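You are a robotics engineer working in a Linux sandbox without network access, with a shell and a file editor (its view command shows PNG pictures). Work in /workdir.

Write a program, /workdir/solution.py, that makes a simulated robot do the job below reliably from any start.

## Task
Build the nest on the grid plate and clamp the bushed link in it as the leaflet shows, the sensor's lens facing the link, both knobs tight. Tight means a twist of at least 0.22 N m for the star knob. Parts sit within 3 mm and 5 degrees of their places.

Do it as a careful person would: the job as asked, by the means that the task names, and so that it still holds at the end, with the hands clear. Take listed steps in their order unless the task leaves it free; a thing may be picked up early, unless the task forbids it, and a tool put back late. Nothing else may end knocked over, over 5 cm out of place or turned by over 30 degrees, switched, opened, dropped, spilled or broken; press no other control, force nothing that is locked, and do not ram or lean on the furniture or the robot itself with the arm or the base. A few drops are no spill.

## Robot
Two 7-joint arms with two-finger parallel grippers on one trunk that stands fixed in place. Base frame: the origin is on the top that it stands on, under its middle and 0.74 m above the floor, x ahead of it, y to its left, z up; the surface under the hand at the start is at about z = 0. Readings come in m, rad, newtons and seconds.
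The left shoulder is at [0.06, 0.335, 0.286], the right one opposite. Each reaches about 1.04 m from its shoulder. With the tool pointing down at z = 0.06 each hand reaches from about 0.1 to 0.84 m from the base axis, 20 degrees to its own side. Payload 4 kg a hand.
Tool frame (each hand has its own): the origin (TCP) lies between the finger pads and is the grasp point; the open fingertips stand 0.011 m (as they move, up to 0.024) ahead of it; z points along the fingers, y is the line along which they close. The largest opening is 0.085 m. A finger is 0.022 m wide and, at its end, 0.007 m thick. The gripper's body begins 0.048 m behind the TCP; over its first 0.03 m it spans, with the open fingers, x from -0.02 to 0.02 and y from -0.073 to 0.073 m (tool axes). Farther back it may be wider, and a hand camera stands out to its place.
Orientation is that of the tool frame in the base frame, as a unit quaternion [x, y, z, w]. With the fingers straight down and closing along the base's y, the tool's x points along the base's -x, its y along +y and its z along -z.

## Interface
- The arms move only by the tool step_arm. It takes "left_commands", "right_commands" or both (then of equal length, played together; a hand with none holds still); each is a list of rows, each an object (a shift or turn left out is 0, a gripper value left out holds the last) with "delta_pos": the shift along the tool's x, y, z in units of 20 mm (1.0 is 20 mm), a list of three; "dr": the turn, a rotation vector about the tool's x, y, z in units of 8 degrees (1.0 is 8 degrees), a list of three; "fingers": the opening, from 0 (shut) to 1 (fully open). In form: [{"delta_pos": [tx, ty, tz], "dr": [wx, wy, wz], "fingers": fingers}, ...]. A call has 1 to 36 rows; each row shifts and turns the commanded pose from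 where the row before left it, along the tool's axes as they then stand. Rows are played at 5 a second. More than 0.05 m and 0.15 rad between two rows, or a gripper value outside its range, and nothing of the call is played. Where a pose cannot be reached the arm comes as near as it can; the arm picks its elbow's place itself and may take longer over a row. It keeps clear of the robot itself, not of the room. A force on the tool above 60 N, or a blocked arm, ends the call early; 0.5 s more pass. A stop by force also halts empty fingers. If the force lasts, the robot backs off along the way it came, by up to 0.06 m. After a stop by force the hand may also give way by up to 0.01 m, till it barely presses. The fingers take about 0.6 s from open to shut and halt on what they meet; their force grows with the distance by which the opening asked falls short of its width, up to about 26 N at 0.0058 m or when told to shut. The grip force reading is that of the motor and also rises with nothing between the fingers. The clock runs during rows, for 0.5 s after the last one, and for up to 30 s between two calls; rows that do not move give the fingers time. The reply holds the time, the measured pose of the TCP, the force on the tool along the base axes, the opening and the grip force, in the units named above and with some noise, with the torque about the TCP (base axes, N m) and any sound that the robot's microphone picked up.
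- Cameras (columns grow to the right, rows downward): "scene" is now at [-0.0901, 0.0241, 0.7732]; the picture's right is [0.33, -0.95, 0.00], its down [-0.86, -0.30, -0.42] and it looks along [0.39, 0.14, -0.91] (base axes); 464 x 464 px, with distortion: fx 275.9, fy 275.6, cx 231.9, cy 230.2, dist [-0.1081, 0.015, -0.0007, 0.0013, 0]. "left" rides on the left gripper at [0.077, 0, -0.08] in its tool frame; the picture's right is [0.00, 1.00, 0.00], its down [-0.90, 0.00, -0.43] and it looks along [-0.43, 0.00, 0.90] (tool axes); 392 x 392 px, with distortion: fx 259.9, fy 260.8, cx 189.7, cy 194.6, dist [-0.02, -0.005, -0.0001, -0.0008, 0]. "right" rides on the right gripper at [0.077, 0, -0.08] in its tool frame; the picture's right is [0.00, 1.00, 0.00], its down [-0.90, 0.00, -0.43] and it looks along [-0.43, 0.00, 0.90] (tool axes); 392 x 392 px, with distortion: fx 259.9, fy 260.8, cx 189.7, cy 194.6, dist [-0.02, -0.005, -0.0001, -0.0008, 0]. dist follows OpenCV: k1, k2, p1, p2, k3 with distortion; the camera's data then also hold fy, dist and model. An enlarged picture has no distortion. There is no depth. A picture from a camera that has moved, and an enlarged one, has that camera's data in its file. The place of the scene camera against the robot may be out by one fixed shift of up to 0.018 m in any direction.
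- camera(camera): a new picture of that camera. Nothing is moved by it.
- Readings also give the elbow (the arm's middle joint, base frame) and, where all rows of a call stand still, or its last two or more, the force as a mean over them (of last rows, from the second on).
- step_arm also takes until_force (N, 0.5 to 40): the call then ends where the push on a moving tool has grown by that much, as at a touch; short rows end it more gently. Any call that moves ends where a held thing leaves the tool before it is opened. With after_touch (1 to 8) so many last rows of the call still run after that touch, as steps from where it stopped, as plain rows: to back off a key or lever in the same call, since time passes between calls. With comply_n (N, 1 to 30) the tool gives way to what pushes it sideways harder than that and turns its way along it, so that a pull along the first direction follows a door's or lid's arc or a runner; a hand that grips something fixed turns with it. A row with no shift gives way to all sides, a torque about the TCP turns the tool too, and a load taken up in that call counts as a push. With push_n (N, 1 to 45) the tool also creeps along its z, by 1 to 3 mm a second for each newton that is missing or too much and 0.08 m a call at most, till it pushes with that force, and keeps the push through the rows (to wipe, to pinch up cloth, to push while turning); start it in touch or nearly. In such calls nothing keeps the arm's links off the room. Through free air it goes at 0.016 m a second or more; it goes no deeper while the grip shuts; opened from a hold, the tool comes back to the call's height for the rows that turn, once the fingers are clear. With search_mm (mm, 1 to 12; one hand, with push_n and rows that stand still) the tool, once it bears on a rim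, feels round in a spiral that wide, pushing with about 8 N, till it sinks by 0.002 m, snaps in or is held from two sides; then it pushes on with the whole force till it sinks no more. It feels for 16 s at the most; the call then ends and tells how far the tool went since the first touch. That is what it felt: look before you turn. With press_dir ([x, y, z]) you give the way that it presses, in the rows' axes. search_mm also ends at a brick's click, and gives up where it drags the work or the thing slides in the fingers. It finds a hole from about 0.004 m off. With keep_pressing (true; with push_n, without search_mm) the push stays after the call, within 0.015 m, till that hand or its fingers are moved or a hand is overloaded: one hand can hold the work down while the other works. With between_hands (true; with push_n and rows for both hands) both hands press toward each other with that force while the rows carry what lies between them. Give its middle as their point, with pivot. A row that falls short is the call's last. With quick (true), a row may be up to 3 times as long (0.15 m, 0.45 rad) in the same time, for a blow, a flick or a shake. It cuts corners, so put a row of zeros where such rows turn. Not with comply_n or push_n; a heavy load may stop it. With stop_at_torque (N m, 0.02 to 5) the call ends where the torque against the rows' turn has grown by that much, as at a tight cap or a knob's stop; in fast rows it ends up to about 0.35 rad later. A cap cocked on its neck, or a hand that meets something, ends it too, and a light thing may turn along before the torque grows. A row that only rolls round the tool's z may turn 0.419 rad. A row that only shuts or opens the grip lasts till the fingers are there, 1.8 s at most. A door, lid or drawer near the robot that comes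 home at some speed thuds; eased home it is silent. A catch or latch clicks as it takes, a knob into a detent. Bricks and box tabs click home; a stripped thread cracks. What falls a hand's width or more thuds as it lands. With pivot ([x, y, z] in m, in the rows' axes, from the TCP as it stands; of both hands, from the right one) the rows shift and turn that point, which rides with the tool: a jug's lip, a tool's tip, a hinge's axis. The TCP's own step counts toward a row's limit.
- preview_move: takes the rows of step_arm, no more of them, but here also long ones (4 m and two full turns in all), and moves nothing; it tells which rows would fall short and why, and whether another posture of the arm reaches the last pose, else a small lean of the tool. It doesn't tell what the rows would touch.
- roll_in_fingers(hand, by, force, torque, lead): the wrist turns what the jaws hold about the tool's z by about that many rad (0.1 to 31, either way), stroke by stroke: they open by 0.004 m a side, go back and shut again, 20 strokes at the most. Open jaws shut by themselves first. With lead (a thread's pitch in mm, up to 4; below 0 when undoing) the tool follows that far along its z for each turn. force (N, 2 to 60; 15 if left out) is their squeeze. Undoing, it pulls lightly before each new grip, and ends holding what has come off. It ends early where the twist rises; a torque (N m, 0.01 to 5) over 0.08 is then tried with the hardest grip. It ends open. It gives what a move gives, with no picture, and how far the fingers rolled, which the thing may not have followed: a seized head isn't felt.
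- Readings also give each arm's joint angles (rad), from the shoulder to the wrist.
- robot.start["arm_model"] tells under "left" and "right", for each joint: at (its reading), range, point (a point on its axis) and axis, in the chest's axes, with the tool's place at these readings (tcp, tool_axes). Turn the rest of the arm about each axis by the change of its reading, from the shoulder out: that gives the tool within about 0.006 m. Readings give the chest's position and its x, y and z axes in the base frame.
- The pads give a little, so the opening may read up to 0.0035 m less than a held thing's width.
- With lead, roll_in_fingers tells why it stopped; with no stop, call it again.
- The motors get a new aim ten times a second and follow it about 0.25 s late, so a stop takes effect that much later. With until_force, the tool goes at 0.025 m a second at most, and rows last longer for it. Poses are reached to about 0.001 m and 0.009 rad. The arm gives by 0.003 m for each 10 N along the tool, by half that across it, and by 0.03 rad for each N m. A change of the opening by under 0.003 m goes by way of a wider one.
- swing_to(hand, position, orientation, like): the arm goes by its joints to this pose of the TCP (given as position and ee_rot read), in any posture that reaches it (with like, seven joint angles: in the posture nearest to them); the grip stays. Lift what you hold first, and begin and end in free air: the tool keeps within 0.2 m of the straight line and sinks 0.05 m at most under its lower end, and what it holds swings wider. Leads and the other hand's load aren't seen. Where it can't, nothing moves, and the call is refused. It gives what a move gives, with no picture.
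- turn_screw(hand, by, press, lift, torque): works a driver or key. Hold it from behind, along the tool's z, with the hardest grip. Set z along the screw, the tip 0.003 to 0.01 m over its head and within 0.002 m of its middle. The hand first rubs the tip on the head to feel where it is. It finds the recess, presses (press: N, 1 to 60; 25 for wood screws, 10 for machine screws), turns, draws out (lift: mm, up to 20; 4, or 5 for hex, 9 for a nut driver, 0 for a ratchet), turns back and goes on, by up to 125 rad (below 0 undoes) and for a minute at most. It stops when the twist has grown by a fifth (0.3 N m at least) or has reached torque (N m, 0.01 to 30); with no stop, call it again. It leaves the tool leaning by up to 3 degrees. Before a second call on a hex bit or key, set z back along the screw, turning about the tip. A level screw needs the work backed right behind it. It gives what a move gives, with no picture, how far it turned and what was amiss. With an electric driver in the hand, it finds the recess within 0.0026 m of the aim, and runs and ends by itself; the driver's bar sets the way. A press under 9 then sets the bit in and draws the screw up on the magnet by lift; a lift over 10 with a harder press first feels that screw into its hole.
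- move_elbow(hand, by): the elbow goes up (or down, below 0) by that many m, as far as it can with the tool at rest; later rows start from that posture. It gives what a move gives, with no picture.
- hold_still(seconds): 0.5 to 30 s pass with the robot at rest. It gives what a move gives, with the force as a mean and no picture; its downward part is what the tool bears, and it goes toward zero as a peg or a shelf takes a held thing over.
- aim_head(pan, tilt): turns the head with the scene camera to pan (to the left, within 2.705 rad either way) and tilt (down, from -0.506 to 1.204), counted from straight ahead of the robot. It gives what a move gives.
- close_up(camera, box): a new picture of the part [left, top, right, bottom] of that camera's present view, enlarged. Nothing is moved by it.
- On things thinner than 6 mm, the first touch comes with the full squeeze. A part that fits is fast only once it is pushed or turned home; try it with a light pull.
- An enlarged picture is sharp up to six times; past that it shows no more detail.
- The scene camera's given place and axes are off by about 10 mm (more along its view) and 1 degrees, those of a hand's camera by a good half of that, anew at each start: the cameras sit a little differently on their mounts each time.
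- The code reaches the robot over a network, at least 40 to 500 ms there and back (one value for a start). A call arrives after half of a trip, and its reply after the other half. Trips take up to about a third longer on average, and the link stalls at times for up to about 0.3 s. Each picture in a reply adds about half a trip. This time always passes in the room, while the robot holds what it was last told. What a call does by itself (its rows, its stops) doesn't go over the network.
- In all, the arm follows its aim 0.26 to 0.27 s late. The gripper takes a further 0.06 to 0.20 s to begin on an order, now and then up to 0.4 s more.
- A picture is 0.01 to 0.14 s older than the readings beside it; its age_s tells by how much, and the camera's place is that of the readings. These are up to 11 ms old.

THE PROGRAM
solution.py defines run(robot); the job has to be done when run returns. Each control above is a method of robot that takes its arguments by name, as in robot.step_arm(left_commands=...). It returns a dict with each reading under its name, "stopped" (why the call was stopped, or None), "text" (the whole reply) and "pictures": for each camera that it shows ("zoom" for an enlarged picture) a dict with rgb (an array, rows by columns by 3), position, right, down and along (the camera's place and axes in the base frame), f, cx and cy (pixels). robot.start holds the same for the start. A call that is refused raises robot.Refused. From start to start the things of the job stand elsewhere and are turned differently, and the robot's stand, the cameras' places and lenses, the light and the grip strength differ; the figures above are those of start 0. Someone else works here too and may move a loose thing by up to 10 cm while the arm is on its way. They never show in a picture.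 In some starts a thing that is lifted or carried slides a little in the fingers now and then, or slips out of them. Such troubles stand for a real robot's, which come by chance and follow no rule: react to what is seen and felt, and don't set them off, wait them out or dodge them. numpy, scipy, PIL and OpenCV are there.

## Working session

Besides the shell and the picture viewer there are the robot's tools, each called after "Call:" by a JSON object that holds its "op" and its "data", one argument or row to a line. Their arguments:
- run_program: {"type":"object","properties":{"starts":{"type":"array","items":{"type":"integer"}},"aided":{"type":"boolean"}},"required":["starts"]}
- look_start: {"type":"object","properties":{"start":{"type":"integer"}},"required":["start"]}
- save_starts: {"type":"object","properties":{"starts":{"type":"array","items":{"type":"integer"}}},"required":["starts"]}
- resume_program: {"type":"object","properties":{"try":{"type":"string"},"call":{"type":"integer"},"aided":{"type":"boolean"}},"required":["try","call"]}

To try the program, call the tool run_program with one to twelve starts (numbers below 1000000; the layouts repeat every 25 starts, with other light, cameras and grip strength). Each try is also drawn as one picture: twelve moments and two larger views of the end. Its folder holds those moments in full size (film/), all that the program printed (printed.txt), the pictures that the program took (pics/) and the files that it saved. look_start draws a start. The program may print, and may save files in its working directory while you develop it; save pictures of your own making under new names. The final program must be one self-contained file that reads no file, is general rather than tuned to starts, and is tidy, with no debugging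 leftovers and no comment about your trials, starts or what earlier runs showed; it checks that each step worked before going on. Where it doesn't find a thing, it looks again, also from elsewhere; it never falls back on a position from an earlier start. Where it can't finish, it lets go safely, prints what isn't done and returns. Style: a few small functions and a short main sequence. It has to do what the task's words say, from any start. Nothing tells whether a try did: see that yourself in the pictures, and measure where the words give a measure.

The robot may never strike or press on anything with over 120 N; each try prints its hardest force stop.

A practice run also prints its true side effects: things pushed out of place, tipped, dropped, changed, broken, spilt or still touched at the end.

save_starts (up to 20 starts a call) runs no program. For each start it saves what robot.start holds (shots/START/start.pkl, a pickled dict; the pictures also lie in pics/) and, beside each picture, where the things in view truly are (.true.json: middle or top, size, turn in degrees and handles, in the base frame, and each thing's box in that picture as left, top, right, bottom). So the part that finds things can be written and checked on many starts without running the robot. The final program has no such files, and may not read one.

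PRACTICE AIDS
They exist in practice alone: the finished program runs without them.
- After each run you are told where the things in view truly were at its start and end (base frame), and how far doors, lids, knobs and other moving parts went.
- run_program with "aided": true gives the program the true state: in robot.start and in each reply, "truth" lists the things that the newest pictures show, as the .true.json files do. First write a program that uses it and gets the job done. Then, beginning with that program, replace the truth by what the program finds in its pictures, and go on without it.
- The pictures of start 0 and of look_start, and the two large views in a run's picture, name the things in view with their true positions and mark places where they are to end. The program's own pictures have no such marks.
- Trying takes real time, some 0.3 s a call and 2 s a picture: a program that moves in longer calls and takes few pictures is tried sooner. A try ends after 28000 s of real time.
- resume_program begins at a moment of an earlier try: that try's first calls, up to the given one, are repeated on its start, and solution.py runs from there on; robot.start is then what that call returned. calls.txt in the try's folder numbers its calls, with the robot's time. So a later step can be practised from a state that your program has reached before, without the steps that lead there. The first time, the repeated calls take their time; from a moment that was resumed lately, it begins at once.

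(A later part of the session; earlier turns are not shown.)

Call:
{"op": "run_program", "data": {
  "starts": [13,7,8],
  "aided": true
}}

```text
start 13: the program crashed; ended at 30 s after 14 calls; force stops 0; side effects: none; picture: runs/006_start13/film.png
truly, at the start (base frame, m): rest pad middle [0.588, 0.527, 0.019], turned -39.0 degrees; rest pad middle [0.617, 0.463, 0.019], turned -131.0 degrees; rest pad middle [0.443, 0.213, 0.019], turned 101.0 degrees; part sensor middle [0.423, 0.154, 0.03], turned 177.0 degrees; locating pin middle [0.481, 0.258, 0.03], turned -143.0 degrees; locating pin middle [0.423, 0.282, 0.03], turned -8.0 degrees; heel post middle [0.303, 0.48, 0.027], turned 149.0 degrees; heel post middle [0.348, 0.532, 0.027], turned -52.0 degrees; alloy link middle [-0.116, 0.105, 0.017], turned 37.0 degrees; orange bush middle [0.271, 0.41, 0.018], turned 40.0 degrees; clamp strap middle [0.097, -0.037, 0.006], turned -34.0 degrees; thick washer middle [0.641, 0.325, 0.011], turned -163.0 degrees; clamp strap middle [0.171, -0.134, 0.006], turned 31.0 degrees; thick washer middle [0.584, 0.308, 0.011], turned -163.0 degrees; star knob middle [-0.021, -0.108, 0.011], turned -48.0 degrees; star knob middle [0.251, -0.197, 0.011], turned -35.0 degrees
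truly, at the end (base frame, m): rest pad middle [0.588, 0.527, 0.019], turned -39.0 degrees; rest pad middle [0.443, 0.213, 0.019], turned 101.0 degrees; locating pin middle [0.423, 0.282, 0.03], turned -8.0 degrees; heel post middle [0.303, 0.48, 0.027], turned 149.0 degrees; heel post middle [0.348, 0.532, 0.027], turned -52.0 degrees; alloy link middle [-0.116, 0.105, 0.017], turned 37.0 degrees; orange bush middle [0.271, 0.41, 0.018], turned 40.0 degrees; clamp strap middle [0.097, -0.037, 0.006], turned -34.0 degrees; thick washer middle [0.641, 0.325, 0.011], turned -163.0 degrees; clamp strap middle [0.171, -0.134, 0.006], turned 31.0 degrees; thick washer middle [0.584, 0.308, 0.011], turned -163.0 degrees; star knob middle [-0.021, -0.108, 0.011], turned -48.0 degrees; star knob middle [0.251, -0.197, 0.011], turned -35.0 degrees; blue parts board middle [0.438, 0.403, 0.011], turned -135.0 degrees; leaflet middle [0.464, 0.013, 0.133], turned -136.0 degrees; washer stand middle [0.612, 0.316, 0.006], turned -163.0 degrees
  travel left [0.135 0.606 0.266] off 0.5 dt 3.7 [-0.836 -0.014  0.469  2.014  0.009  1.138 -1.506] dq 0.47
  travel right [0.257 0.2   0.272] off 0.5 dt 2.7 [ 1.005  0.754 -0.082  0.92  -0.267  1.604  1.965] dq 0.02
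  travel right [0.199 0.13  0.171] off 1.4 dt 3.0 [1.459 0.518 0.077 1.651 0.209 0.958 1.58 ] dq 0.03
  travel right [0.306 0.117 0.188] off 0.5 dt 4.7 [ 0.937  0.374  0.061  1.979 -0.757  0.471  1.26 ] dq 0.28
  travel right [0.147 0.19  0.153] off 0.6 dt 3.2 [ 1.85   0.611  0.668  1.677 -0.492  0.831  0.257] dq 0.66
  travel right [0.193 0.141 0.156] off 0.4 dt 6.9 [ 1.595  0.599  0.471  1.599 -0.3    1.021 -1.616] dq 0.47
  travel right [0.258 0.264 0.222] off 3.3 dt 5.2 [ 1.485  0.888  0.454  0.808 -0.175  1.517 -1.662] dq 0.41
0.9045470675966333 [-0.671  1.345 15.609 -1.1   12.307 -5.193] [233.651 190.908  32.532] -45.06280268052613
real 48.44451308250427 18:07:03
Traceback (most recent call last):
  File "solution.py", line 929, in run
    print(calibrate(L,0.03),twist_of(L.mount)*1000,cell.plate.pose[:3,3]*1000,heading(cell.plate.pose))
          ~~~~~~~~~^^^^^^^^
  File "solution.py", line 853, in calibrate
    arm.other.park()
    ~~~~~~~~~~~~~~^^
  File "solution.py", line 665, in park
    self.travel(self.linkage.chain(best[None])[0][0], best)
    ~~~~~~~~~~~^^^^^^^^^^^^^^^^^^^^^^^^^^^^^^^^^^^^^^^^^^^^
  File "solution.py", line 916, in _travel
    t=self.cell.readings['t']; _tr(self,goal,joints,*a,**k)
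                               ~~~^^^^^^^^^^^^^^^^^^^^^^^^^
  File "solution.py", line 654, in travel
    raise Trouble(f"the {self.side} arm found no way to {np.round(goal[:3, 3], 3)}")
<run_path>.Trouble: the right arm found no way to [-0.142 -0.533  0.266]

start 7: the program ran to its end; ended at 96 s after 56 calls; force stops 0; side effects: none; picture: runs/006_start7/film.png
truly, at the start (base frame, m): rest pad middle [0.56, 0.487, 0.019], turned 48.0 degrees; rest pad middle [0.169, 0.374, 0.019], turned 99.0 degrees; rest pad middle [0.485, 0.463, 0.019], turned -65.0 degrees; part sensor middle [0.273, 0.318, 0.016], turned 68.0 degrees; locating pin middle [0.423, 0.483, 0.012], turned 82.0 degrees; locating pin middle [0.427, 0.361, 0.03], turned -73.0 degrees; heel post middle [0.411, 0.199, 0.027], turned -11.0 degrees; heel post middle [0.431, 0.431, 0.027], turned 26.0 degrees; alloy link middle [0.099, -0.126, 0.017], turned 171.0 degrees; clamp strap middle [0.296, -0.093, 0.006], turned -131.0 degrees; thick washer middle [0.385, 0.515, 0.011], turned -90.0 degrees; clamp strap middle [0.364, -0.293, 0.006], turned -121.0 degrees; thick washer middle [0.385, 0.455, 0.011], turned -90.0 degrees; star knob middle [0.264, -0.207, 0.011], turned -102.0 degrees; star knob middle [0.429, -0.058, 0.011], turned -82.0 degrees; leaflet middle [0.562, 0.196, 0.133], turned -89.0 degrees
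truly, at the end (base frame, m): rest pad middle [0.56, 0.487, 0.019], turned 48.0 degrees; rest pad middle [0.169, 0.374, 0.019], turned 99.0 degrees; rest pad middle [0.485, 0.463, 0.019], turned -65.0 degrees; part sensor middle [0.273, 0.318, 0.016], turned 68.0 degrees; locating pin middle [0.423, 0.483, 0.012], turned 82.0 degrees; locating pin middle [0.427, 0.361, 0.03], turned -73.0 degrees; heel post middle [0.411, 0.199, 0.027], turned -11.0 degrees; heel post middle [0.431, 0.431, 0.027], turned 26.0 degrees; alloy link middle [0.099, -0.126, 0.017], turned 171.0 degrees; orange bush middle [0.178, 0.625, 0.018], turned -34.0 degrees; clamp strap middle [0.296, -0.093, 0.006], turned -131.0 degrees; clamp strap middle [0.364, -0.293, 0.006], turned -121.0 degrees; star knob middle [0.264, -0.207, 0.011], turned -102.0 degrees; star knob middle [0.429, -0.058, 0.011], turned -82.0 degrees; blue parts board middle [0.275, 0.445, 0.011], turned -90.0 degrees; figure seven punch middle [0.259, -0.82, 0.03], turned -90.0 degrees
  travel left [0.136 0.606 0.266] off 2.9 dt 5.1 [-0.358 -0.044  0.937  2.018  0.035  1.15  -1.531] dq 0.95
  travel right [0.316 0.141 0.272] off 1.8 dt 2.6 [ 0.904  0.67   0.03   1.068 -0.33   1.564  2.04 ] dq 0.09
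  travel right [0.239 0.093 0.155] off 2.5 dt 3.4 [1.442 0.503 0.199 1.745 0.138 0.869 1.625] dq 0.14
  travel right [0.344 0.069 0.172] off 2.5 dt 5.1 [ 0.834  0.368  0.086  2.072 -0.915  0.417  1.445] dq 0.37
  travel right [0.193 0.159 0.137] off 3.0 dt 3.6 [ 1.864  0.641  0.834  1.773 -0.642  0.82   0.398] dq 0.82
  travel right [0.234 0.105 0.139] off 1.7 dt 7.9 [ 1.414  0.569  0.346  1.691 -0.237  0.923 -1.658] dq 0.35
  travel right [0.31  0.231 0.201] off 3.8 dt 3.3 [ 1.429  1.016  0.497  0.651 -0.096  1.681 -1.984] dq 0.43
0.8576767702942489 [-0.998  4.61   0.186  2.208 11.162  3.421] [279.964 150.044  32.41 ] 0.048539503202582525
right arm fell short by 7 mm: None
  travel right [ 0.135 -0.606  0.266] off 0.8 dt 12.3 [ 0.063 -0.117  1.285  2.033  0.127  1.138 -1.648] dq 1.37
  travel left [0.261 0.115 0.272] off 2.7 dt 4.6 [ 0.895  0.161 -0.25   1.881  0.323  1.335 -2.316] dq 0.26
  travel left [0.246 0.211 0.15 ] off 3.3 dt 3.7 [ 0.082  0.131 -0.223  2.384 -0.255  0.723 -0.983] dq 0.20
  travel left [0.188 0.085 0.216] off 2.7 dt 4.4 [ 0.927  0.009 -0.744  2.34   0.712  0.89  -1.981] dq 0.76
  travel left [0.322 0.216 0.134] off 3.7 dt 6.1 [-0.093  0.305 -0.613  2.25   0.281  0.661 -0.024] dq 0.61
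  travel left [0.23  0.193 0.181] off 2.8 dt 6.3 [-0.525 -0.016 -1.15   2.325 -0.016  0.826  1.913] dq 1.20
  travel left [0.38  0.135 0.186] off 2.8 dt 5.8 [-0.012  0.543 -0.332  1.735 -0.288  1.197  2.288] dq 0.27
0.8277462477905777 [ 4.317  0.758 -5.043  4.687  2.351  1.913] [279.919 149.914  31.958] 0.03333889002226348
  travel left [0.474 0.496 0.274] off 2.5 dt 5.0 [-0.494  0.389  0.101  1.51  -0.304  1.319  1.908] dq 0.14
  travel left [0.163 0.598 0.274] off 3.3 dt 4.1 [-0.937 -0.089  0.503  2.072 -0.229  1.098  1.433] dq 0.55
  travel left [0.024 0.464 0.274] off 2.9 dt 3.9 [-1.564 -0.63   0.3    2.363  0.033  1.166  0.571] dq 0.84
  travel left [0.136 0.606 0.266] off 1.3 dt 3.0 [-1.278 -0.003  0.031  2.005 -0.002  1.136  0.569] dq 0.03
real 193.66748523712158 18:09:27

start 8: the program ran to its end; ended at 94 s after 52 calls; force stops 0; side effects: none; picture: runs/006_start8/film.png
truly, at the start (base frame, m): rest pad middle [0.168, 0.248, 0.019], turned 49.0 degrees; rest pad middle [0.142, 0.328, 0.019], turned -4.0 degrees; rest pad middle [0.193, 0.33, 0.019], turned 155.0 degrees; part sensor middle [0.324, 0.364, 0.022], turned 27.0 degrees; locating pin middle [0.598, 0.614, 0.03], turned 156.0 degrees; heel post middle [0.544, 0.467, 0.027], turned 157.0 degrees; heel post middle [0.472, 0.346, 0.027], turned -8.0 degrees; alloy link middle [0.141, -0.046, 0.017], turned -95.0 degrees; orange bush middle [0.456, 0.631, 0.018], turned 48.0 degrees; clamp strap middle [0.265, -0.086, 0.006], turned -2.0 degrees; thick washer middle [0.476, 0.545, 0.011], turned -121.0 degrees; clamp strap middle [0.423, -0.104, 0.006], turned 162.0 degrees; thick washer middle [0.446, 0.493, 0.011], turned -121.0 degrees; star knob middle [0.318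, -0.268, 0.011], turned 22.0 degrees; star knob middle [0.627, -0.17, 0.011], turned -112.0 degrees; washer stand middle [0.461, 0.519, 0.006], turned -121.0 degrees
truly, at the end (base frame, m): rest pad middle [0.168, 0.248, 0.019], turned 49.0 degrees; rest pad middle [0.142, 0.328, 0.019], turned -4.0 degrees; rest pad middle [0.193, 0.33, 0.019], turned 155.0 degrees; part sensor middle [0.324, 0.364, 0.022], turned 27.0 degrees; locating pin middle [0.598, 0.614, 0.03], turned 156.0 degrees; locating pin middle [0.186, 0.643, 0.03], turned -22.0 degrees; heel post middle [0.544, 0.467, 0.027], turned 157.0 degrees; heel post middle [0.472, 0.346, 0.027], turned -8.0 degrees; alloy link middle [0.141, -0.046, 0.017], turned -95.0 degrees; orange bush middle [0.456, 0.631, 0.018], turned 48.0 degrees; clamp strap middle [0.265, -0.086, 0.006], turned -2.0 degrees; clamp strap middle [0.423, -0.104, 0.006], turned 162.0 degrees; star knob middle [0.318, -0.268, 0.011], turned 22.0 degrees; star knob middle [0.627, -0.17, 0.011], turned -112.0 degrees; figure seven punch middle [0.309, -0.77, 0.03], turned -90.0 degrees; blue parts board middle [0.34, 0.5, 0.011], turned -88.0 degrees
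  travel left [0.135 0.606 0.266] off 0.9 dt 5.4 [-0.133 -0.063  1.14   2.025  0.063  1.14  -1.562] dq 1.18
  travel right [0.367 0.203 0.272] off 1.6 dt 2.9 [ 0.881  0.925 -0.014  0.571 -0.318  1.775  1.922] dq 0.06
  travel right [0.291 0.143 0.161] off 2.5 dt 3.5 [1.363 0.623 0.206 1.503 0.101 0.997 1.681] dq 0.15
  travel right [0.395 0.114 0.178] off 2.3 dt 5.1 [ 0.876  0.471  0.148  1.861 -0.813  0.492  1.262] dq 0.37
  travel right [0.248 0.211 0.143] off 1.7 dt 3.6 [ 1.649  0.73   0.7    1.511 -0.562  0.925  0.29 ] dq 0.69
  travel right [0.286 0.155 0.145] off 1.1 dt 7.9 [ 1.342  0.689  0.356  1.436 -0.253  1.059 -1.67 ] dq 0.36
  travel right [0.323 0.285 0.207] off 1.1 dt 3.4 [ 1.421  1.045  0.415  0.545 -0.009  1.604 -1.59 ] dq 0.33
0.7147603090833452 [ 4.259 -5.083  4.987 -8.836 -0.668  1.034] [330.096 199.767  32.173] -0.052042976117749086
  travel right [ 0.135 -0.606  0.266] off 4.0 dt 10.0 [-0.016 -0.058  1.267  2.032  0.058  1.131 -1.55 ] dq 1.29
  travel left [0.319 0.162 0.272] off 1.4 dt 4.4 [ 0.99   0.171  0.154  1.857  0.276  1.318 -2.232] dq 0.14
  travel left [0.278 0.233 0.147] off 1.4 dt 3.6 [ 0.288  0.106  0.157  2.396 -0.353  0.688 -1.213] dq 0.18
  travel left [0.262 0.11  0.214] off 1.6 dt 4.7 [ 1.033  0.051 -0.339  2.321  0.749  0.846 -1.967] dq 0.36
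  travel left [0.367 0.27  0.129] off 2.2 dt 4.8 [-0.59   0.34  -0.838  2.316  0.37   0.461  0.208] dq 0.79
  travel left [0.29  0.238 0.132] off 1.9 dt 9.0 [ 0.372  0.173  0.005  2.367 -0.002  0.607  1.936] dq 0.01
  travel left [0.437 0.202 0.184] off 2.7 dt 3.5 [-0.021  0.546 -0.04   1.676 -0.417  1.264  2.393] dq 0.03
0.7797516805113777 [-1.995 -3.168 -7.833  4.059 -2.898  1.031] [330.051 199.79   31.721] -0.05850560942312954
  travel left [0.524 0.545 0.274] off 3.0 dt 5.1 [-0.414  0.543  0.318  1.288 -0.419  1.431  1.937] dq 0.36
  travel left [0.214 0.649 0.274] off 2.1 dt 4.0 [-0.714  0.093  0.691  1.925 -0.356  1.114  1.524] dq 0.71
  travel left [0.071 0.517 0.274] off 1.2 dt 3.6 [-1.143 -0.494  0.368  2.32   0.047  1.059  0.524] dq 0.71
  travel left [0.135 0.606 0.266] off 1.6 dt 2.7 [-1.028 -0.003  0.279  2.007  0.002  1.136  0.52 ] dq 0.28
real 185.03770446777344 18:09:18
```

```bash
cd /workdir; for d in $(ls -d runs/* | tail -3); do echo $d; cut -c1-170 $d/printed.txt ; done
```

```text
runs/006_start13
  travel left [0.135 0.606 0.266] off 0.5 dt 3.7 [-0.836 -0.014  0.469  2.014  0.009  1.138 -1.506] dq 0.47
  travel right [0.257 0.2   0.272] off 0.5 dt 2.7 [ 1.005  0.754 -0.082  0.92  -0.267  1.604  1.965] dq 0.02
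  travel right [0.199 0.13  0.171] off 1.4 dt 3.0 [1.459 0.518 0.077 1.651 0.209 0.958 1.58 ] dq 0.03
  travel right [0.306 0.117 0.188] off 0.5 dt 4.7 [ 0.937  0.374  0.061  1.979 -0.757  0.471  1.26 ] dq 0.28
  travel right [0.147 0.19  0.153] off 0.6 dt 3.2 [ 1.85   0.611  0.668  1.677 -0.492  0.831  0.257] dq 0.66
  travel right [0.193 0.141 0.156] off 0.4 dt 6.9 [ 1.595  0.599  0.471  1.599 -0.3    1.021 -1.616] dq 0.47
  travel right [0.258 0.264 0.222] off 3.3 dt 5.2 [ 1.485  0.888  0.454  0.808 -0.175  1.517 -1.662] dq 0.41
0.9045470675966333 [-0.671  1.345 15.609 -1.1   12.307 -5.193] [233.651 190.908  32.532] -45.06280268052613
real 48.44451308250427 18:07:03
Traceback (most recent call last):
  File "solution.py", line 929, in run
    print(calibrate(L,0.03),twist_of(L.mount)*1000,cell.plate.pose[:3,3]*1000,heading(cell.plate.pose))
          ~~~~~~~~~^^^^^^^^
  File "solution.py", line 853, in calibrate
    arm.other.park()
    ~~~~~~~~~~~~~~^^
  File "solution.py", line 665, in park
    self.travel(self.linkage.chain(best[None])[0][0], best)
    ~~~~~~~~~~~^^^^^^^^^^^^^^^^^^^^^^^^^^^^^^^^^^^^^^^^^^^^
  File "solution.py", line 916, in _travel
    t=self.cell.readings['t']; _tr(self,goal,joints,*a,**k)
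                               ~~~^^^^^^^^^^^^^^^^^^^^^^^^^
  File "solution.py", line 654, in travel
    raise Trouble(f"the {self.side} arm found no way to {np.round(goal[:3, 3], 3)}")
<run_path>.Trouble: the right arm found no way to [-0.142 -0.533  0.266]
runs/006_start7
  travel left [0.136 0.606 0.266] off 2.9 dt 5.1 [-0.358 -0.044  0.937  2.018  0.035  1.15  -1.531] dq 0.95
  travel right [0.316 0.141 0.272] off 1.8 dt 2.6 [ 0.904  0.67   0.03   1.068 -0.33   1.564  2.04 ] dq 0.09
  travel right [0.239 0.093 0.155] off 2.5 dt 3.4 [1.442 0.503 0.199 1.745 0.138 0.869 1.625] dq 0.14
  travel right [0.344 0.069 0.172] off 2.5 dt 5.1 [ 0.834  0.368  0.086  2.072 -0.915  0.417  1.445] dq 0.37
  travel right [0.193 0.159 0.137] off 3.0 dt 3.6 [ 1.864  0.641  0.834  1.773 -0.642  0.82   0.398] dq 0.82
  travel right [0.234 0.105 0.139] off 1.7 dt 7.9 [ 1.414  0.569  0.346  1.691 -0.237  0.923 -1.658] dq 0.35
  travel right [0.31  0.231 0.201] off 3.8 dt 3.3 [ 1.429  1.016  0.497  0.651 -0.096  1.681 -1.984] dq 0.43
0.8576767702942489 [-0.998  4.61   0.186  2.208 11.162  3.421] [279.964 150.044  32.41 ] 0.048539503202582525
right arm fell short by 7 mm: None
  travel right [ 0.135 -0.606  0.266] off 0.8 dt 12.3 [ 0.063 -0.117  1.285  2.033  0.127  1.138 -1.648] dq 1.37
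  travel left [0.261 0.115 0.272] off 2.7 dt 4.6 [ 0.895  0.161 -0.25   1.881  0.323  1.335 -2.316] dq 0.26
  travel left [0.246 0.211 0.15 ] off 3.3 dt 3.7 [ 0.082  0.131 -0.223  2.384 -0.255  0.723 -0.983] dq 0.20
  travel left [0.188 0.085 0.216] off 2.7 dt 4.4 [ 0.927  0.009 -0.744  2.34   0.712  0.89  -1.981] dq 0.76
  travel left [0.322 0.216 0.134] off 3.7 dt 6.1 [-0.093  0.305 -0.613  2.25   0.281  0.661 -0.024] dq 0.61
  travel left [0.23  0.193 0.181] off 2.8 dt 6.3 [-0.525 -0.016 -1.15   2.325 -0.016  0.826  1.913] dq 1.20
  travel left [0.38  0.135 0.186] off 2.8 dt 5.8 [-0.012  0.543 -0.332  1.735 -0.288  1.197  2.288] dq 0.27
0.8277462477905777 [ 4.317  0.758 -5.043  4.687  2.351  1.913] [279.919 149.914  31.958] 0.03333889002226348
  travel left [0.474 0.496 0.274] off 2.5 dt 5.0 [-0.494  0.389  0.101  1.51  -0.304  1.319  1.908] dq 0.14
  travel left [0.163 0.598 0.274] off 3.3 dt 4.1 [-0.937 -0.089  0.503  2.072 -0.229  1.098  1.433] dq 0.55
  travel left [0.024 0.464 0.274] off 2.9 dt 3.9 [-1.564 -0.63   0.3    2.363  0.033  1.166  0.571] dq 0.84
  travel left [0.136 0.606 0.266] off 1.3 dt 3.0 [-1.278 -0.003  0.031  2.005 -0.002  1.136  0.569] dq 0.03
real 193.66748523712158 18:09:27
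runs/006_start8
  travel left [0.135 0.606 0.266] off 0.9 dt 5.4 [-0.133 -0.063  1.14   2.025  0.063  1.14  -1.562] dq 1.18
  travel right [0.367 0.203 0.272] off 1.6 dt 2.9 [ 0.881  0.925 -0.014  0.571 -0.318  1.775  1.922] dq 0.06
  travel right [0.291 0.143 0.161] off 2.5 dt 3.5 [1.363 0.623 0.206 1.503 0.101 0.997 1.681] dq 0.15
  travel right [0.395 0.114 0.178] off 2.3 dt 5.1 [ 0.876  0.471  0.148  1.861 -0.813  0.492  1.262] dq 0.37
  travel right [0.248 0.211 0.143] off 1.7 dt 3.6 [ 1.649  0.73   0.7    1.511 -0.562  0.925  0.29 ] dq 0.69
  travel right [0.286 0.155 0.145] off 1.1 dt 7.9 [ 1.342  0.689  0.356  1.436 -0.253  1.059 -1.67 ] dq 0.36
  travel right [0.323 0.285 0.207] off 1.1 dt 3.4 [ 1.421  1.045  0.415  0.545 -0.009  1.604 -1.59 ] dq 0.33
0.7147603090833452 [ 4.259 -5.083  4.987 -8.836 -0.668  1.034] [330.096 199.767  32.173] -0.052042976117749086
  travel right [ 0.135 -0.606  0.266] off 4.0 dt 10.0 [-0.016 -0.058  1.267  2.032  0.058  1.131 -1.55 ] dq 1.29
  travel left [0.319 0.162 0.272] off 1.4 dt 4.4 [ 0.99   0.171  0.154  1.857  0.276  1.318 -2.232] dq 0.14
  travel left [0.278 0.233 0.147] off 1.4 dt 3.6 [ 0.288  0.106  0.157  2.396 -0.353  0.688 -1.213] dq 0.18
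  travel left [0.262 0.11  0.214] off 1.6 dt 4.7 [ 1.033  0.051 -0.339  2.321  0.749  0.846 -1.967] dq 0.36
  travel left [0.367 0.27  0.129] off 2.2 dt 4.8 [-0.59   0.34  -0.838  2.316  0.37   0.461  0.208] dq 0.79
  travel left [0.29  0.238 0.132] off 1.9 dt 9.0 [ 0.372  0.173  0.005  2.367 -0.002  0.607  1.936] dq 0.01
  travel left [0.437 0.202 0.184] off 2.7 dt 3.5 [-0.021  0.546 -0.04   1.676 -0.417  1.264  2.393] dq 0.03
0.7797516805113777 [-1.995 -3.168 -7.833  4.059 -2.898  1.031] [330.051 199.79   31.721] -0.05850560942312954
  travel left [0.524 0.545 0.274] off 3.0 dt 5.1 [-0.414  0.543  0.318  1.288 -0.419  1.431  1.937] dq 0.36
  travel left [0.214 0.649 0.274] off 2.1 dt 4.0 [-0.714  0.093  0.691  1.925 -0.356  1.114  1.524] dq 0.71
  travel left [0.071 0.517 0.274] off 1.2 dt 3.6 [-1.143 -0.494  0.368  2.32   0.047  1.059  0.524] dq 0.71
  travel left [0.135 0.606 0.266] off 1.6 dt 2.7 [-1.028 -0.003  0.279  2.007  0.002  1.136  0.52 ] dq 0.28
real 185.03770446777344 18:09:18
```

```bash
cd /workdir && ls && ls src dev runs && wc -l src/*.py dev/*.py && cat mk.sh
```

```text
__pycache__
cal0.py
dev
lay.py
mk.sh
mont.py
pics
runs
shots
showlog.py
solution.py
src
start0
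v
dev:
load.py
m2.py
m3.py
m4.py
m5.py
m6.py
m7.py
m8.py
meas.py
rec.py
t1.py
x1.py
x2.py
x_lib.py

runs:
002_start1
003_start0
004_start0
005_start0
006_start13
006_start7
006_start8

src:
00_head.py
10_shapes.py
15_parts.py
20_view.py
30_arm.py
40_cell.py
50_room.py
55_calib.py
   74 src/00_head.py
   81 src/10_shapes.py
   90 src/15_parts.py
  142 src/20_view.py
  292 src/30_arm.py
   43 src/40_cell.py
   78 src/50_room.py
   92 src/55_calib.py
   13 dev/load.py
   17 dev/m2.py
   27 dev/m3.py
   39 dev/m4.py
   17 dev/m5.py
   14 dev/m6.py
   18 dev/m7.py
   21 dev/m8.py
   19 dev/meas.py
   28 dev/rec.py
   13 dev/t1.py
   31 dev/x1.py
   22 dev/x2.py
   42 dev/x_lib.py
 1213 total
#!/bin/bash
cd /workdir
if [ -z "$1" ]; then cat src/[0-9]*.py > solution.py; else cat src/[0-8]*.py dev/rec.py dev/$1.py > solution.py; fi
python3 -m py_compile solution.py; date
```

```bash
cd /workdir && cat src/00_head.py src/10_shapes.py src/15_parts.py
```

```text
"""Builds the nest for link C-52 on the grid plate and clamps the bushed link in it.

The plate's holes calibrate the cameras. Every part is found by fitting the outline of its
solid model to the pictures, gripped in a pose that is checked for reach and clearance, seen
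again in the fingers, felt home and then looked at in its place.
Lengths are in metres and poses are 4x4 matrices in the base frame, unless said otherwise.
"""
import cv2
import numpy as np
from scipy import ndimage
from scipy.optimize import least_squares
from scipy.spatial.transform import Rotation

MM = 0.001
UP = np.array([0.0, 0.0, 1.0])


class Trouble(Exception):
    """A step did not work out."""


# ---------------------------------------------------------------- poses

def shift(x=0.0, y=0.0, z=0.0):
    pose = np.eye(4)
    pose[:3, 3] = x, y, z
    return pose


def turn(axis, degrees):
    pose = np.eye(4)
    pose[:3, :3] = Rotation.from_euler(axis, degrees, degrees=True).as_matrix()
    return pose


def nudge(twist):
    """The pose made of a shift (first three numbers) and a rotation vector (last three)."""
    pose = shift(*twist[:3])
    pose[:3, :3] = cv2.Rodrigues(np.array(twist[3:6], float))[0]
    return pose


def twist_of(pose):
    return np.r_[pose[:3, 3], Rotation.from_matrix(pose[:3, :3]).as_rotvec()]


def inverse(pose):
    return np.linalg.inv(pose)


def place(pose, points):
    return points @ pose[:3, :3].T + pose[:3, 3]


def local(pose, points):
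    return (points - pose[:3, 3]) @ pose[:3, :3]


def unit(vectors):
    return vectors / (np.linalg.norm(vectors, axis=-1, keepdims=True) + 1e-12)


def heading(pose):
    return np.degrees(np.arctan2(pose[1, 0], pose[0, 0]))


def lean(pose):
    """Degrees between the pose's z axis and the vertical."""
    return np.degrees(np.arccos(np.clip(pose[2, 2], -1, 1)))


def apart(a, b):
    return np.linalg.norm(a[:3, 3] - b[:3, 3])


# ---------------------------------------------------------------- solid models

def ring(radius, z, x=0.0, y=0.0, lobes=0.0):
    """Points and tangents round a level circle, or round a six-lobed star (in mm)."""
    a = np.linspace(0, 2 * np.pi, int(np.clip(radius * 3, 16, 60)), endpoint=False)
    curve = lambda t: np.stack([x + (radius + lobes * np.cos(6 * t)) * np.cos(t),
                                y + (radius + lobes * np.cos(6 * t)) * np.sin(t), z + 0 * t], 1)
    return np.c_[curve(a) * MM, unit(curve(a + 1e-3) - curve(a))]


def line(a, b):
    """Points and tangents along a straight edge (in mm)."""
    a, b = np.array(a, float), np.array(b, float)
    count = int(np.clip(np.linalg.norm(b - a) / 2.5, 2, 24))
    points = a + (np.arange(count)[:, None] + 0.5) / count * (b - a)
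    return np.c_[points * MM, np.tile(unit(b - a), (count, 1))]


def loop(*corners):
    return np.vstack([line(a, b) for a, b in zip(corners, corners[1:] + corners[:1])])


def box_edges(x0, x1, y0, y1, z0, z1):
    corners = (x0, y0), (x1, y0), (x1, y1), (x0, y1)
    return np.vstack([loop(*[(x, y, z) for x, y in corners]) for z in (z0, z1)]
                     + [line((x, y, z0), (x, y, z1)) for x, y in corners])


class Shape:
    """Upright cones (x, y, z0, z1, r0, r1), boxes (x0, x1, y0, y1, z0, z1) and edges, in mm."""

    def __init__(self, cones=(), boxes=(), edges=()):
        self.cones = np.array(cones, float).reshape(-1, 6) * MM
        self.boxes = np.array(boxes, float).reshape(-1, 6) * MM
        self.edges = np.vstack(edges) if edges else np.zeros((0, 6))
        bounds = [(x - max(r), x + max(r), y - max(r), y + max(r), z0, z1)
                  for x, y, z0, z1, *r in self.cones] + list(self.boxes)
        low, high = np.min(bounds, 0)[::2], np.max(bounds, 0)[1::2]
        self.middle, self.size = (low + high) / 2, high - low
        self.radius = np.linalg.norm(self.size) / 2

    def distance(self, points):
        """Signed distance from points in the shape's frame to its surface."""
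        x, y, z = points[..., 0], points[..., 1], points[..., 2]
        nearest = np.full(x.shape, np.inf)
        sides = []
        for cx, cy, z0, z1, r0, r1 in self.cones:
            radius = r0 + (r1 - r0) * np.clip((z - z0) / (z1 - z0), 0, 1)
            sides.append([np.hypot(x - cx, y - cy) - radius, np.maximum(z0 - z, z - z1)])
        for x0, x1, y0, y1, z0, z1 in self.boxes:
            sides.append([np.maximum(x0 - x, x - x1), np.maximum(y0 - y, y - y1),
                          np.maximum(z0 - z, z - z1)])
        for gaps in sides:
            outside = np.sqrt(sum(np.maximum(gap, 0) ** 2 for gap in gaps))
            nearest = np.minimum(nearest, outside + np.minimum(np.maximum.reduce(gaps), 0))
        return nearest

    def hides(self, points, eye, depth=0.4 * MM):
        """Which of the points the shape hides from the eye (all in the shape's frame)."""
        way = unit(eye - points)
        nearest = np.sum((self.middle - points) * way, -1)
        start = np.maximum(nearest - self.radius, 1.5 * MM)
        length = np.maximum(nearest + self.radius - start, 0)
        steps = start[:, None] + length[:, None] * np.linspace(0, 1, 28) ** 1.5
        return (self.distance(points[:, None] + steps[..., None] * way[:, None]) < -depth).any(1)

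    def outline(self, eye):
        """Points and tangents of the edges and rims that the eye sees."""
        edges = [self.edges]
        for x, y, z0, z1, r0, r1 in self.cones / MM:
            if z1 - z0 > 4:
                dx, dy, dz = eye / MM - (x, y, z0)
                cosine = (r0 + (r1 - r0) * dz / (z1 - z0)) / (np.hypot(dx, dy) + 1e-9)
                for side in (-1, 1) if abs(cosine) < 1 else ():
                    a = np.arctan2(dy, dx) + side * np.arccos(cosine)
                    edges.append(line(*[(x + r * np.cos(a), y + r * np.sin(a), z)
                                        for r, z in ((r0, z0), (r1, z1))]))
        edges = np.vstack(edges)
        return edges[~self.hides(edges[:, :3], eye)]


# ---------------------------------------------------------------- the kit (mm, z up from the foot)

def peg(cones, edges, boxes=()):
    """A part that stands on a shank which fits the plate's holes."""
    return Shape([(0, 0, 0, 14, 5.8, 5.8)] + cones, boxes, [ring(5.6, 0.5)] + edges)


def link_shape():
    eyes = [ring(r, z, x) for x in (-100, 100) for r, z in ((17, 16), (7.1, 16), (17, 0))]
    arms = [line((24 * s, 14 * t, z), (84 * s, 10.8 * t, z))
            for s in (-1, 1) for t in (-1, 1) for z in (0, 14.7)]
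    tab = [line((11.7 * s, -24, z), (11.7 * s, -55, z)) for s in (-1, 1) for z in (0, 15)]
    return Shape([(0, 0, 0, 34, 24, 24), (100, 0, 0, 16, 17, 17), (-100, 0, 0, 16, 17, 17)],
                 [(-85, 85, -11, 11, 0, 15), (-11.7, 11.7, -63, 0, 0, 15)],
                 [ring(24, 34), ring(14.4, 34), ring(24, 0), line((-5, -63, 15), (5, -63, 15))]
                 + eyes + arms + tab)


def sensor_shape():
    """The lens looks along -y."""
    lens = [(5.2 * np.cos(a), -11.7, 46 + 5.2 * np.sin(a)) for a in np.arange(8) * np.pi / 4]
    return peg([], [box_edges(-10.7, 10.7, -9.8, 9.8, 14.3, 59.6), loop(*lens),
                    loop((-6.8, -10.1, 33), (6.8, -10.1, 33), (6.8, -10.1, 54), (-6.8, -10.1, 54)),
                    loop((-6.9, -9.6, 60), (6.9, -9.6, 60), (6.9, -3.7, 60), (-6.9, -3.7, 60))],
               [(-10.8, 10.8, -9.9, 9.9, 14, 59.8)])


GRID = [(x, y) for x in (-75, -25, 25, 75) for y in (-100, -50, 0, 50, 100)]
STUDS = [(25, 50), (25, -50)]
HOLES = [spot for spot in GRID if spot not in STUDS]
PLATE_TOP = 32 * MM

SHAPES = {
    "pad": peg([(0, 0, 14, 35, 11.9, 11.9), (0, 0, 35, 38, 11.9, 8.7)],
               [ring(8.7, 38), ring(11.9, 14.2)]),
    "pin": peg([(0, 0, 14, 35.3, 11.5, 11.5), (0, 0, 35.3, 51, 6.8, 6.8), (0, 0, 51, 60, 6.8, 2.7)],
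               [ring(11.4, 35.3), ring(11.4, 14), ring(6.8, 35.5), ring(2.7, 60)]),
    "post": peg([(0, 0, 14, 54, 9.9, 9.9)], [ring(9.8, 53.8), ring(9.8, 14)]),
    "sensor": sensor_shape(),
    "link": link_shape(),
    "bush": Shape([(0, 0, 1.5, 25.5, 14.1, 14.1), (0, 0, 25.5, 34.5, 17.9, 17.9)], (),
                  [ring(17.8, 33.6), ring(17.8, 25.7), ring(14.1, 1.8), ring(7.3, 35.2), ring(5.2, 35.2)]),
    "strap": Shape((), [(-12, 12, -62, 62, 0, 12)], [box_edges(-12, 12, -62, 62, 0, 12), ring(5.2, 12)]),
    "washer": Shape([(0, 0, 0, 6, 13, 13)], (), [ring(13, 6), ring(4.4, 6), ring(13, 0)]),
    "knob": Shape([(0, 0, 0, 4, 9, 9), (0, 0, 4, 8, 9, 9)] + [(0, 0, z, z + 3.5, 15.5, 15.5) for z in (8, 11.5, 15, 18.5)],
                  (), [ring(16.8, 21.7, lobes=1.3), ring(4.3, 22)]),
    "stand": Shape((), [(-50, 50, -16, 16, 0, 3)], [loop((-50, -16, 3), (50, -16, 3), (50, 16, 3), (-50, 16, 3))]),
    "board": Shape((), [(-108, 108, -56, 56, 0, 22)], [box_edges(-108, 108, -56, 56, 0, 22)]),
    "plate": Shape([(x, y, 0, 68, 4, 4) for x, y in STUDS] + [(x, y, 0, 4, 8, 8) for x, y in STUDS],
                   [(-105, 105, -130, 130, -32, 0), (-100, 100, -150, 150, -32, -18)],
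                   [ring(8.8, 0, x, y) for x, y in HOLES]
                   + [loop((-105, -130, 0), (105, -130, 0), (105, 130, 0), (-105, 130, 0))]),
    "leaflet": Shape((), [(-2, 2, -210, 210, 0, 305)],
                     [loop((-2, -210, 0), (-2, 210, 0), (-2, 210, 305), (-2, -210, 305))]),
    "slab": Shape((), [(0, 2000, -2000, 2000, -2000, 2000)]),
    "mast": Shape([(0, 0, 0, 140, 52, 52)], [(-60, 78, -24, 24, 70, 135)]),
    "pole": Shape([(0, 0, 0, 750, 24, 24)]),
    "shoulder": Shape([(0, 0, 0, 335, 50, 50)]),
}
LEAFLET_LEAN = 30
LEAFLET_DEPTH = 0.2


class Thing:
    def __init__(self, kind, pose):
        self.kind, self.shape, self.pose = kind, SHAPES[kind], pose
        self.placed = False

    @property
    def middle(self):
        return place(self.pose, self.shape.middle)


def clearance(balls, things):
    """The least gap between the things and each set of balls (..., n, 4: middle and radius)."""
    flat = balls.reshape(-1, 4)
    gaps = np.full(len(flat), 0.1)
    for thing in things:
        points = local(thing.pose, flat[:, :3])
        near = (np.abs(points - thing.shape.middle) - thing.shape.size / 2).max(1) - flat[:, 3] < gaps
        gaps[near] = np.minimum(gaps[near], thing.shape.distance(points[near]) - flat[near, 3])
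    return gaps.reshape(balls.shape[:-1]).min(-1)


def carried(balls, poses):
    """The balls moved by each of the poses."""
    middles = np.einsum("kij,nj->kni", poses[:, :3, :3], balls[:, :3]) + poses[:, None, :3, 3]
    return np.concatenate([middles, np.broadcast_to(balls[:, 3:], middles.shape[:2] + (1,))], -1)
```

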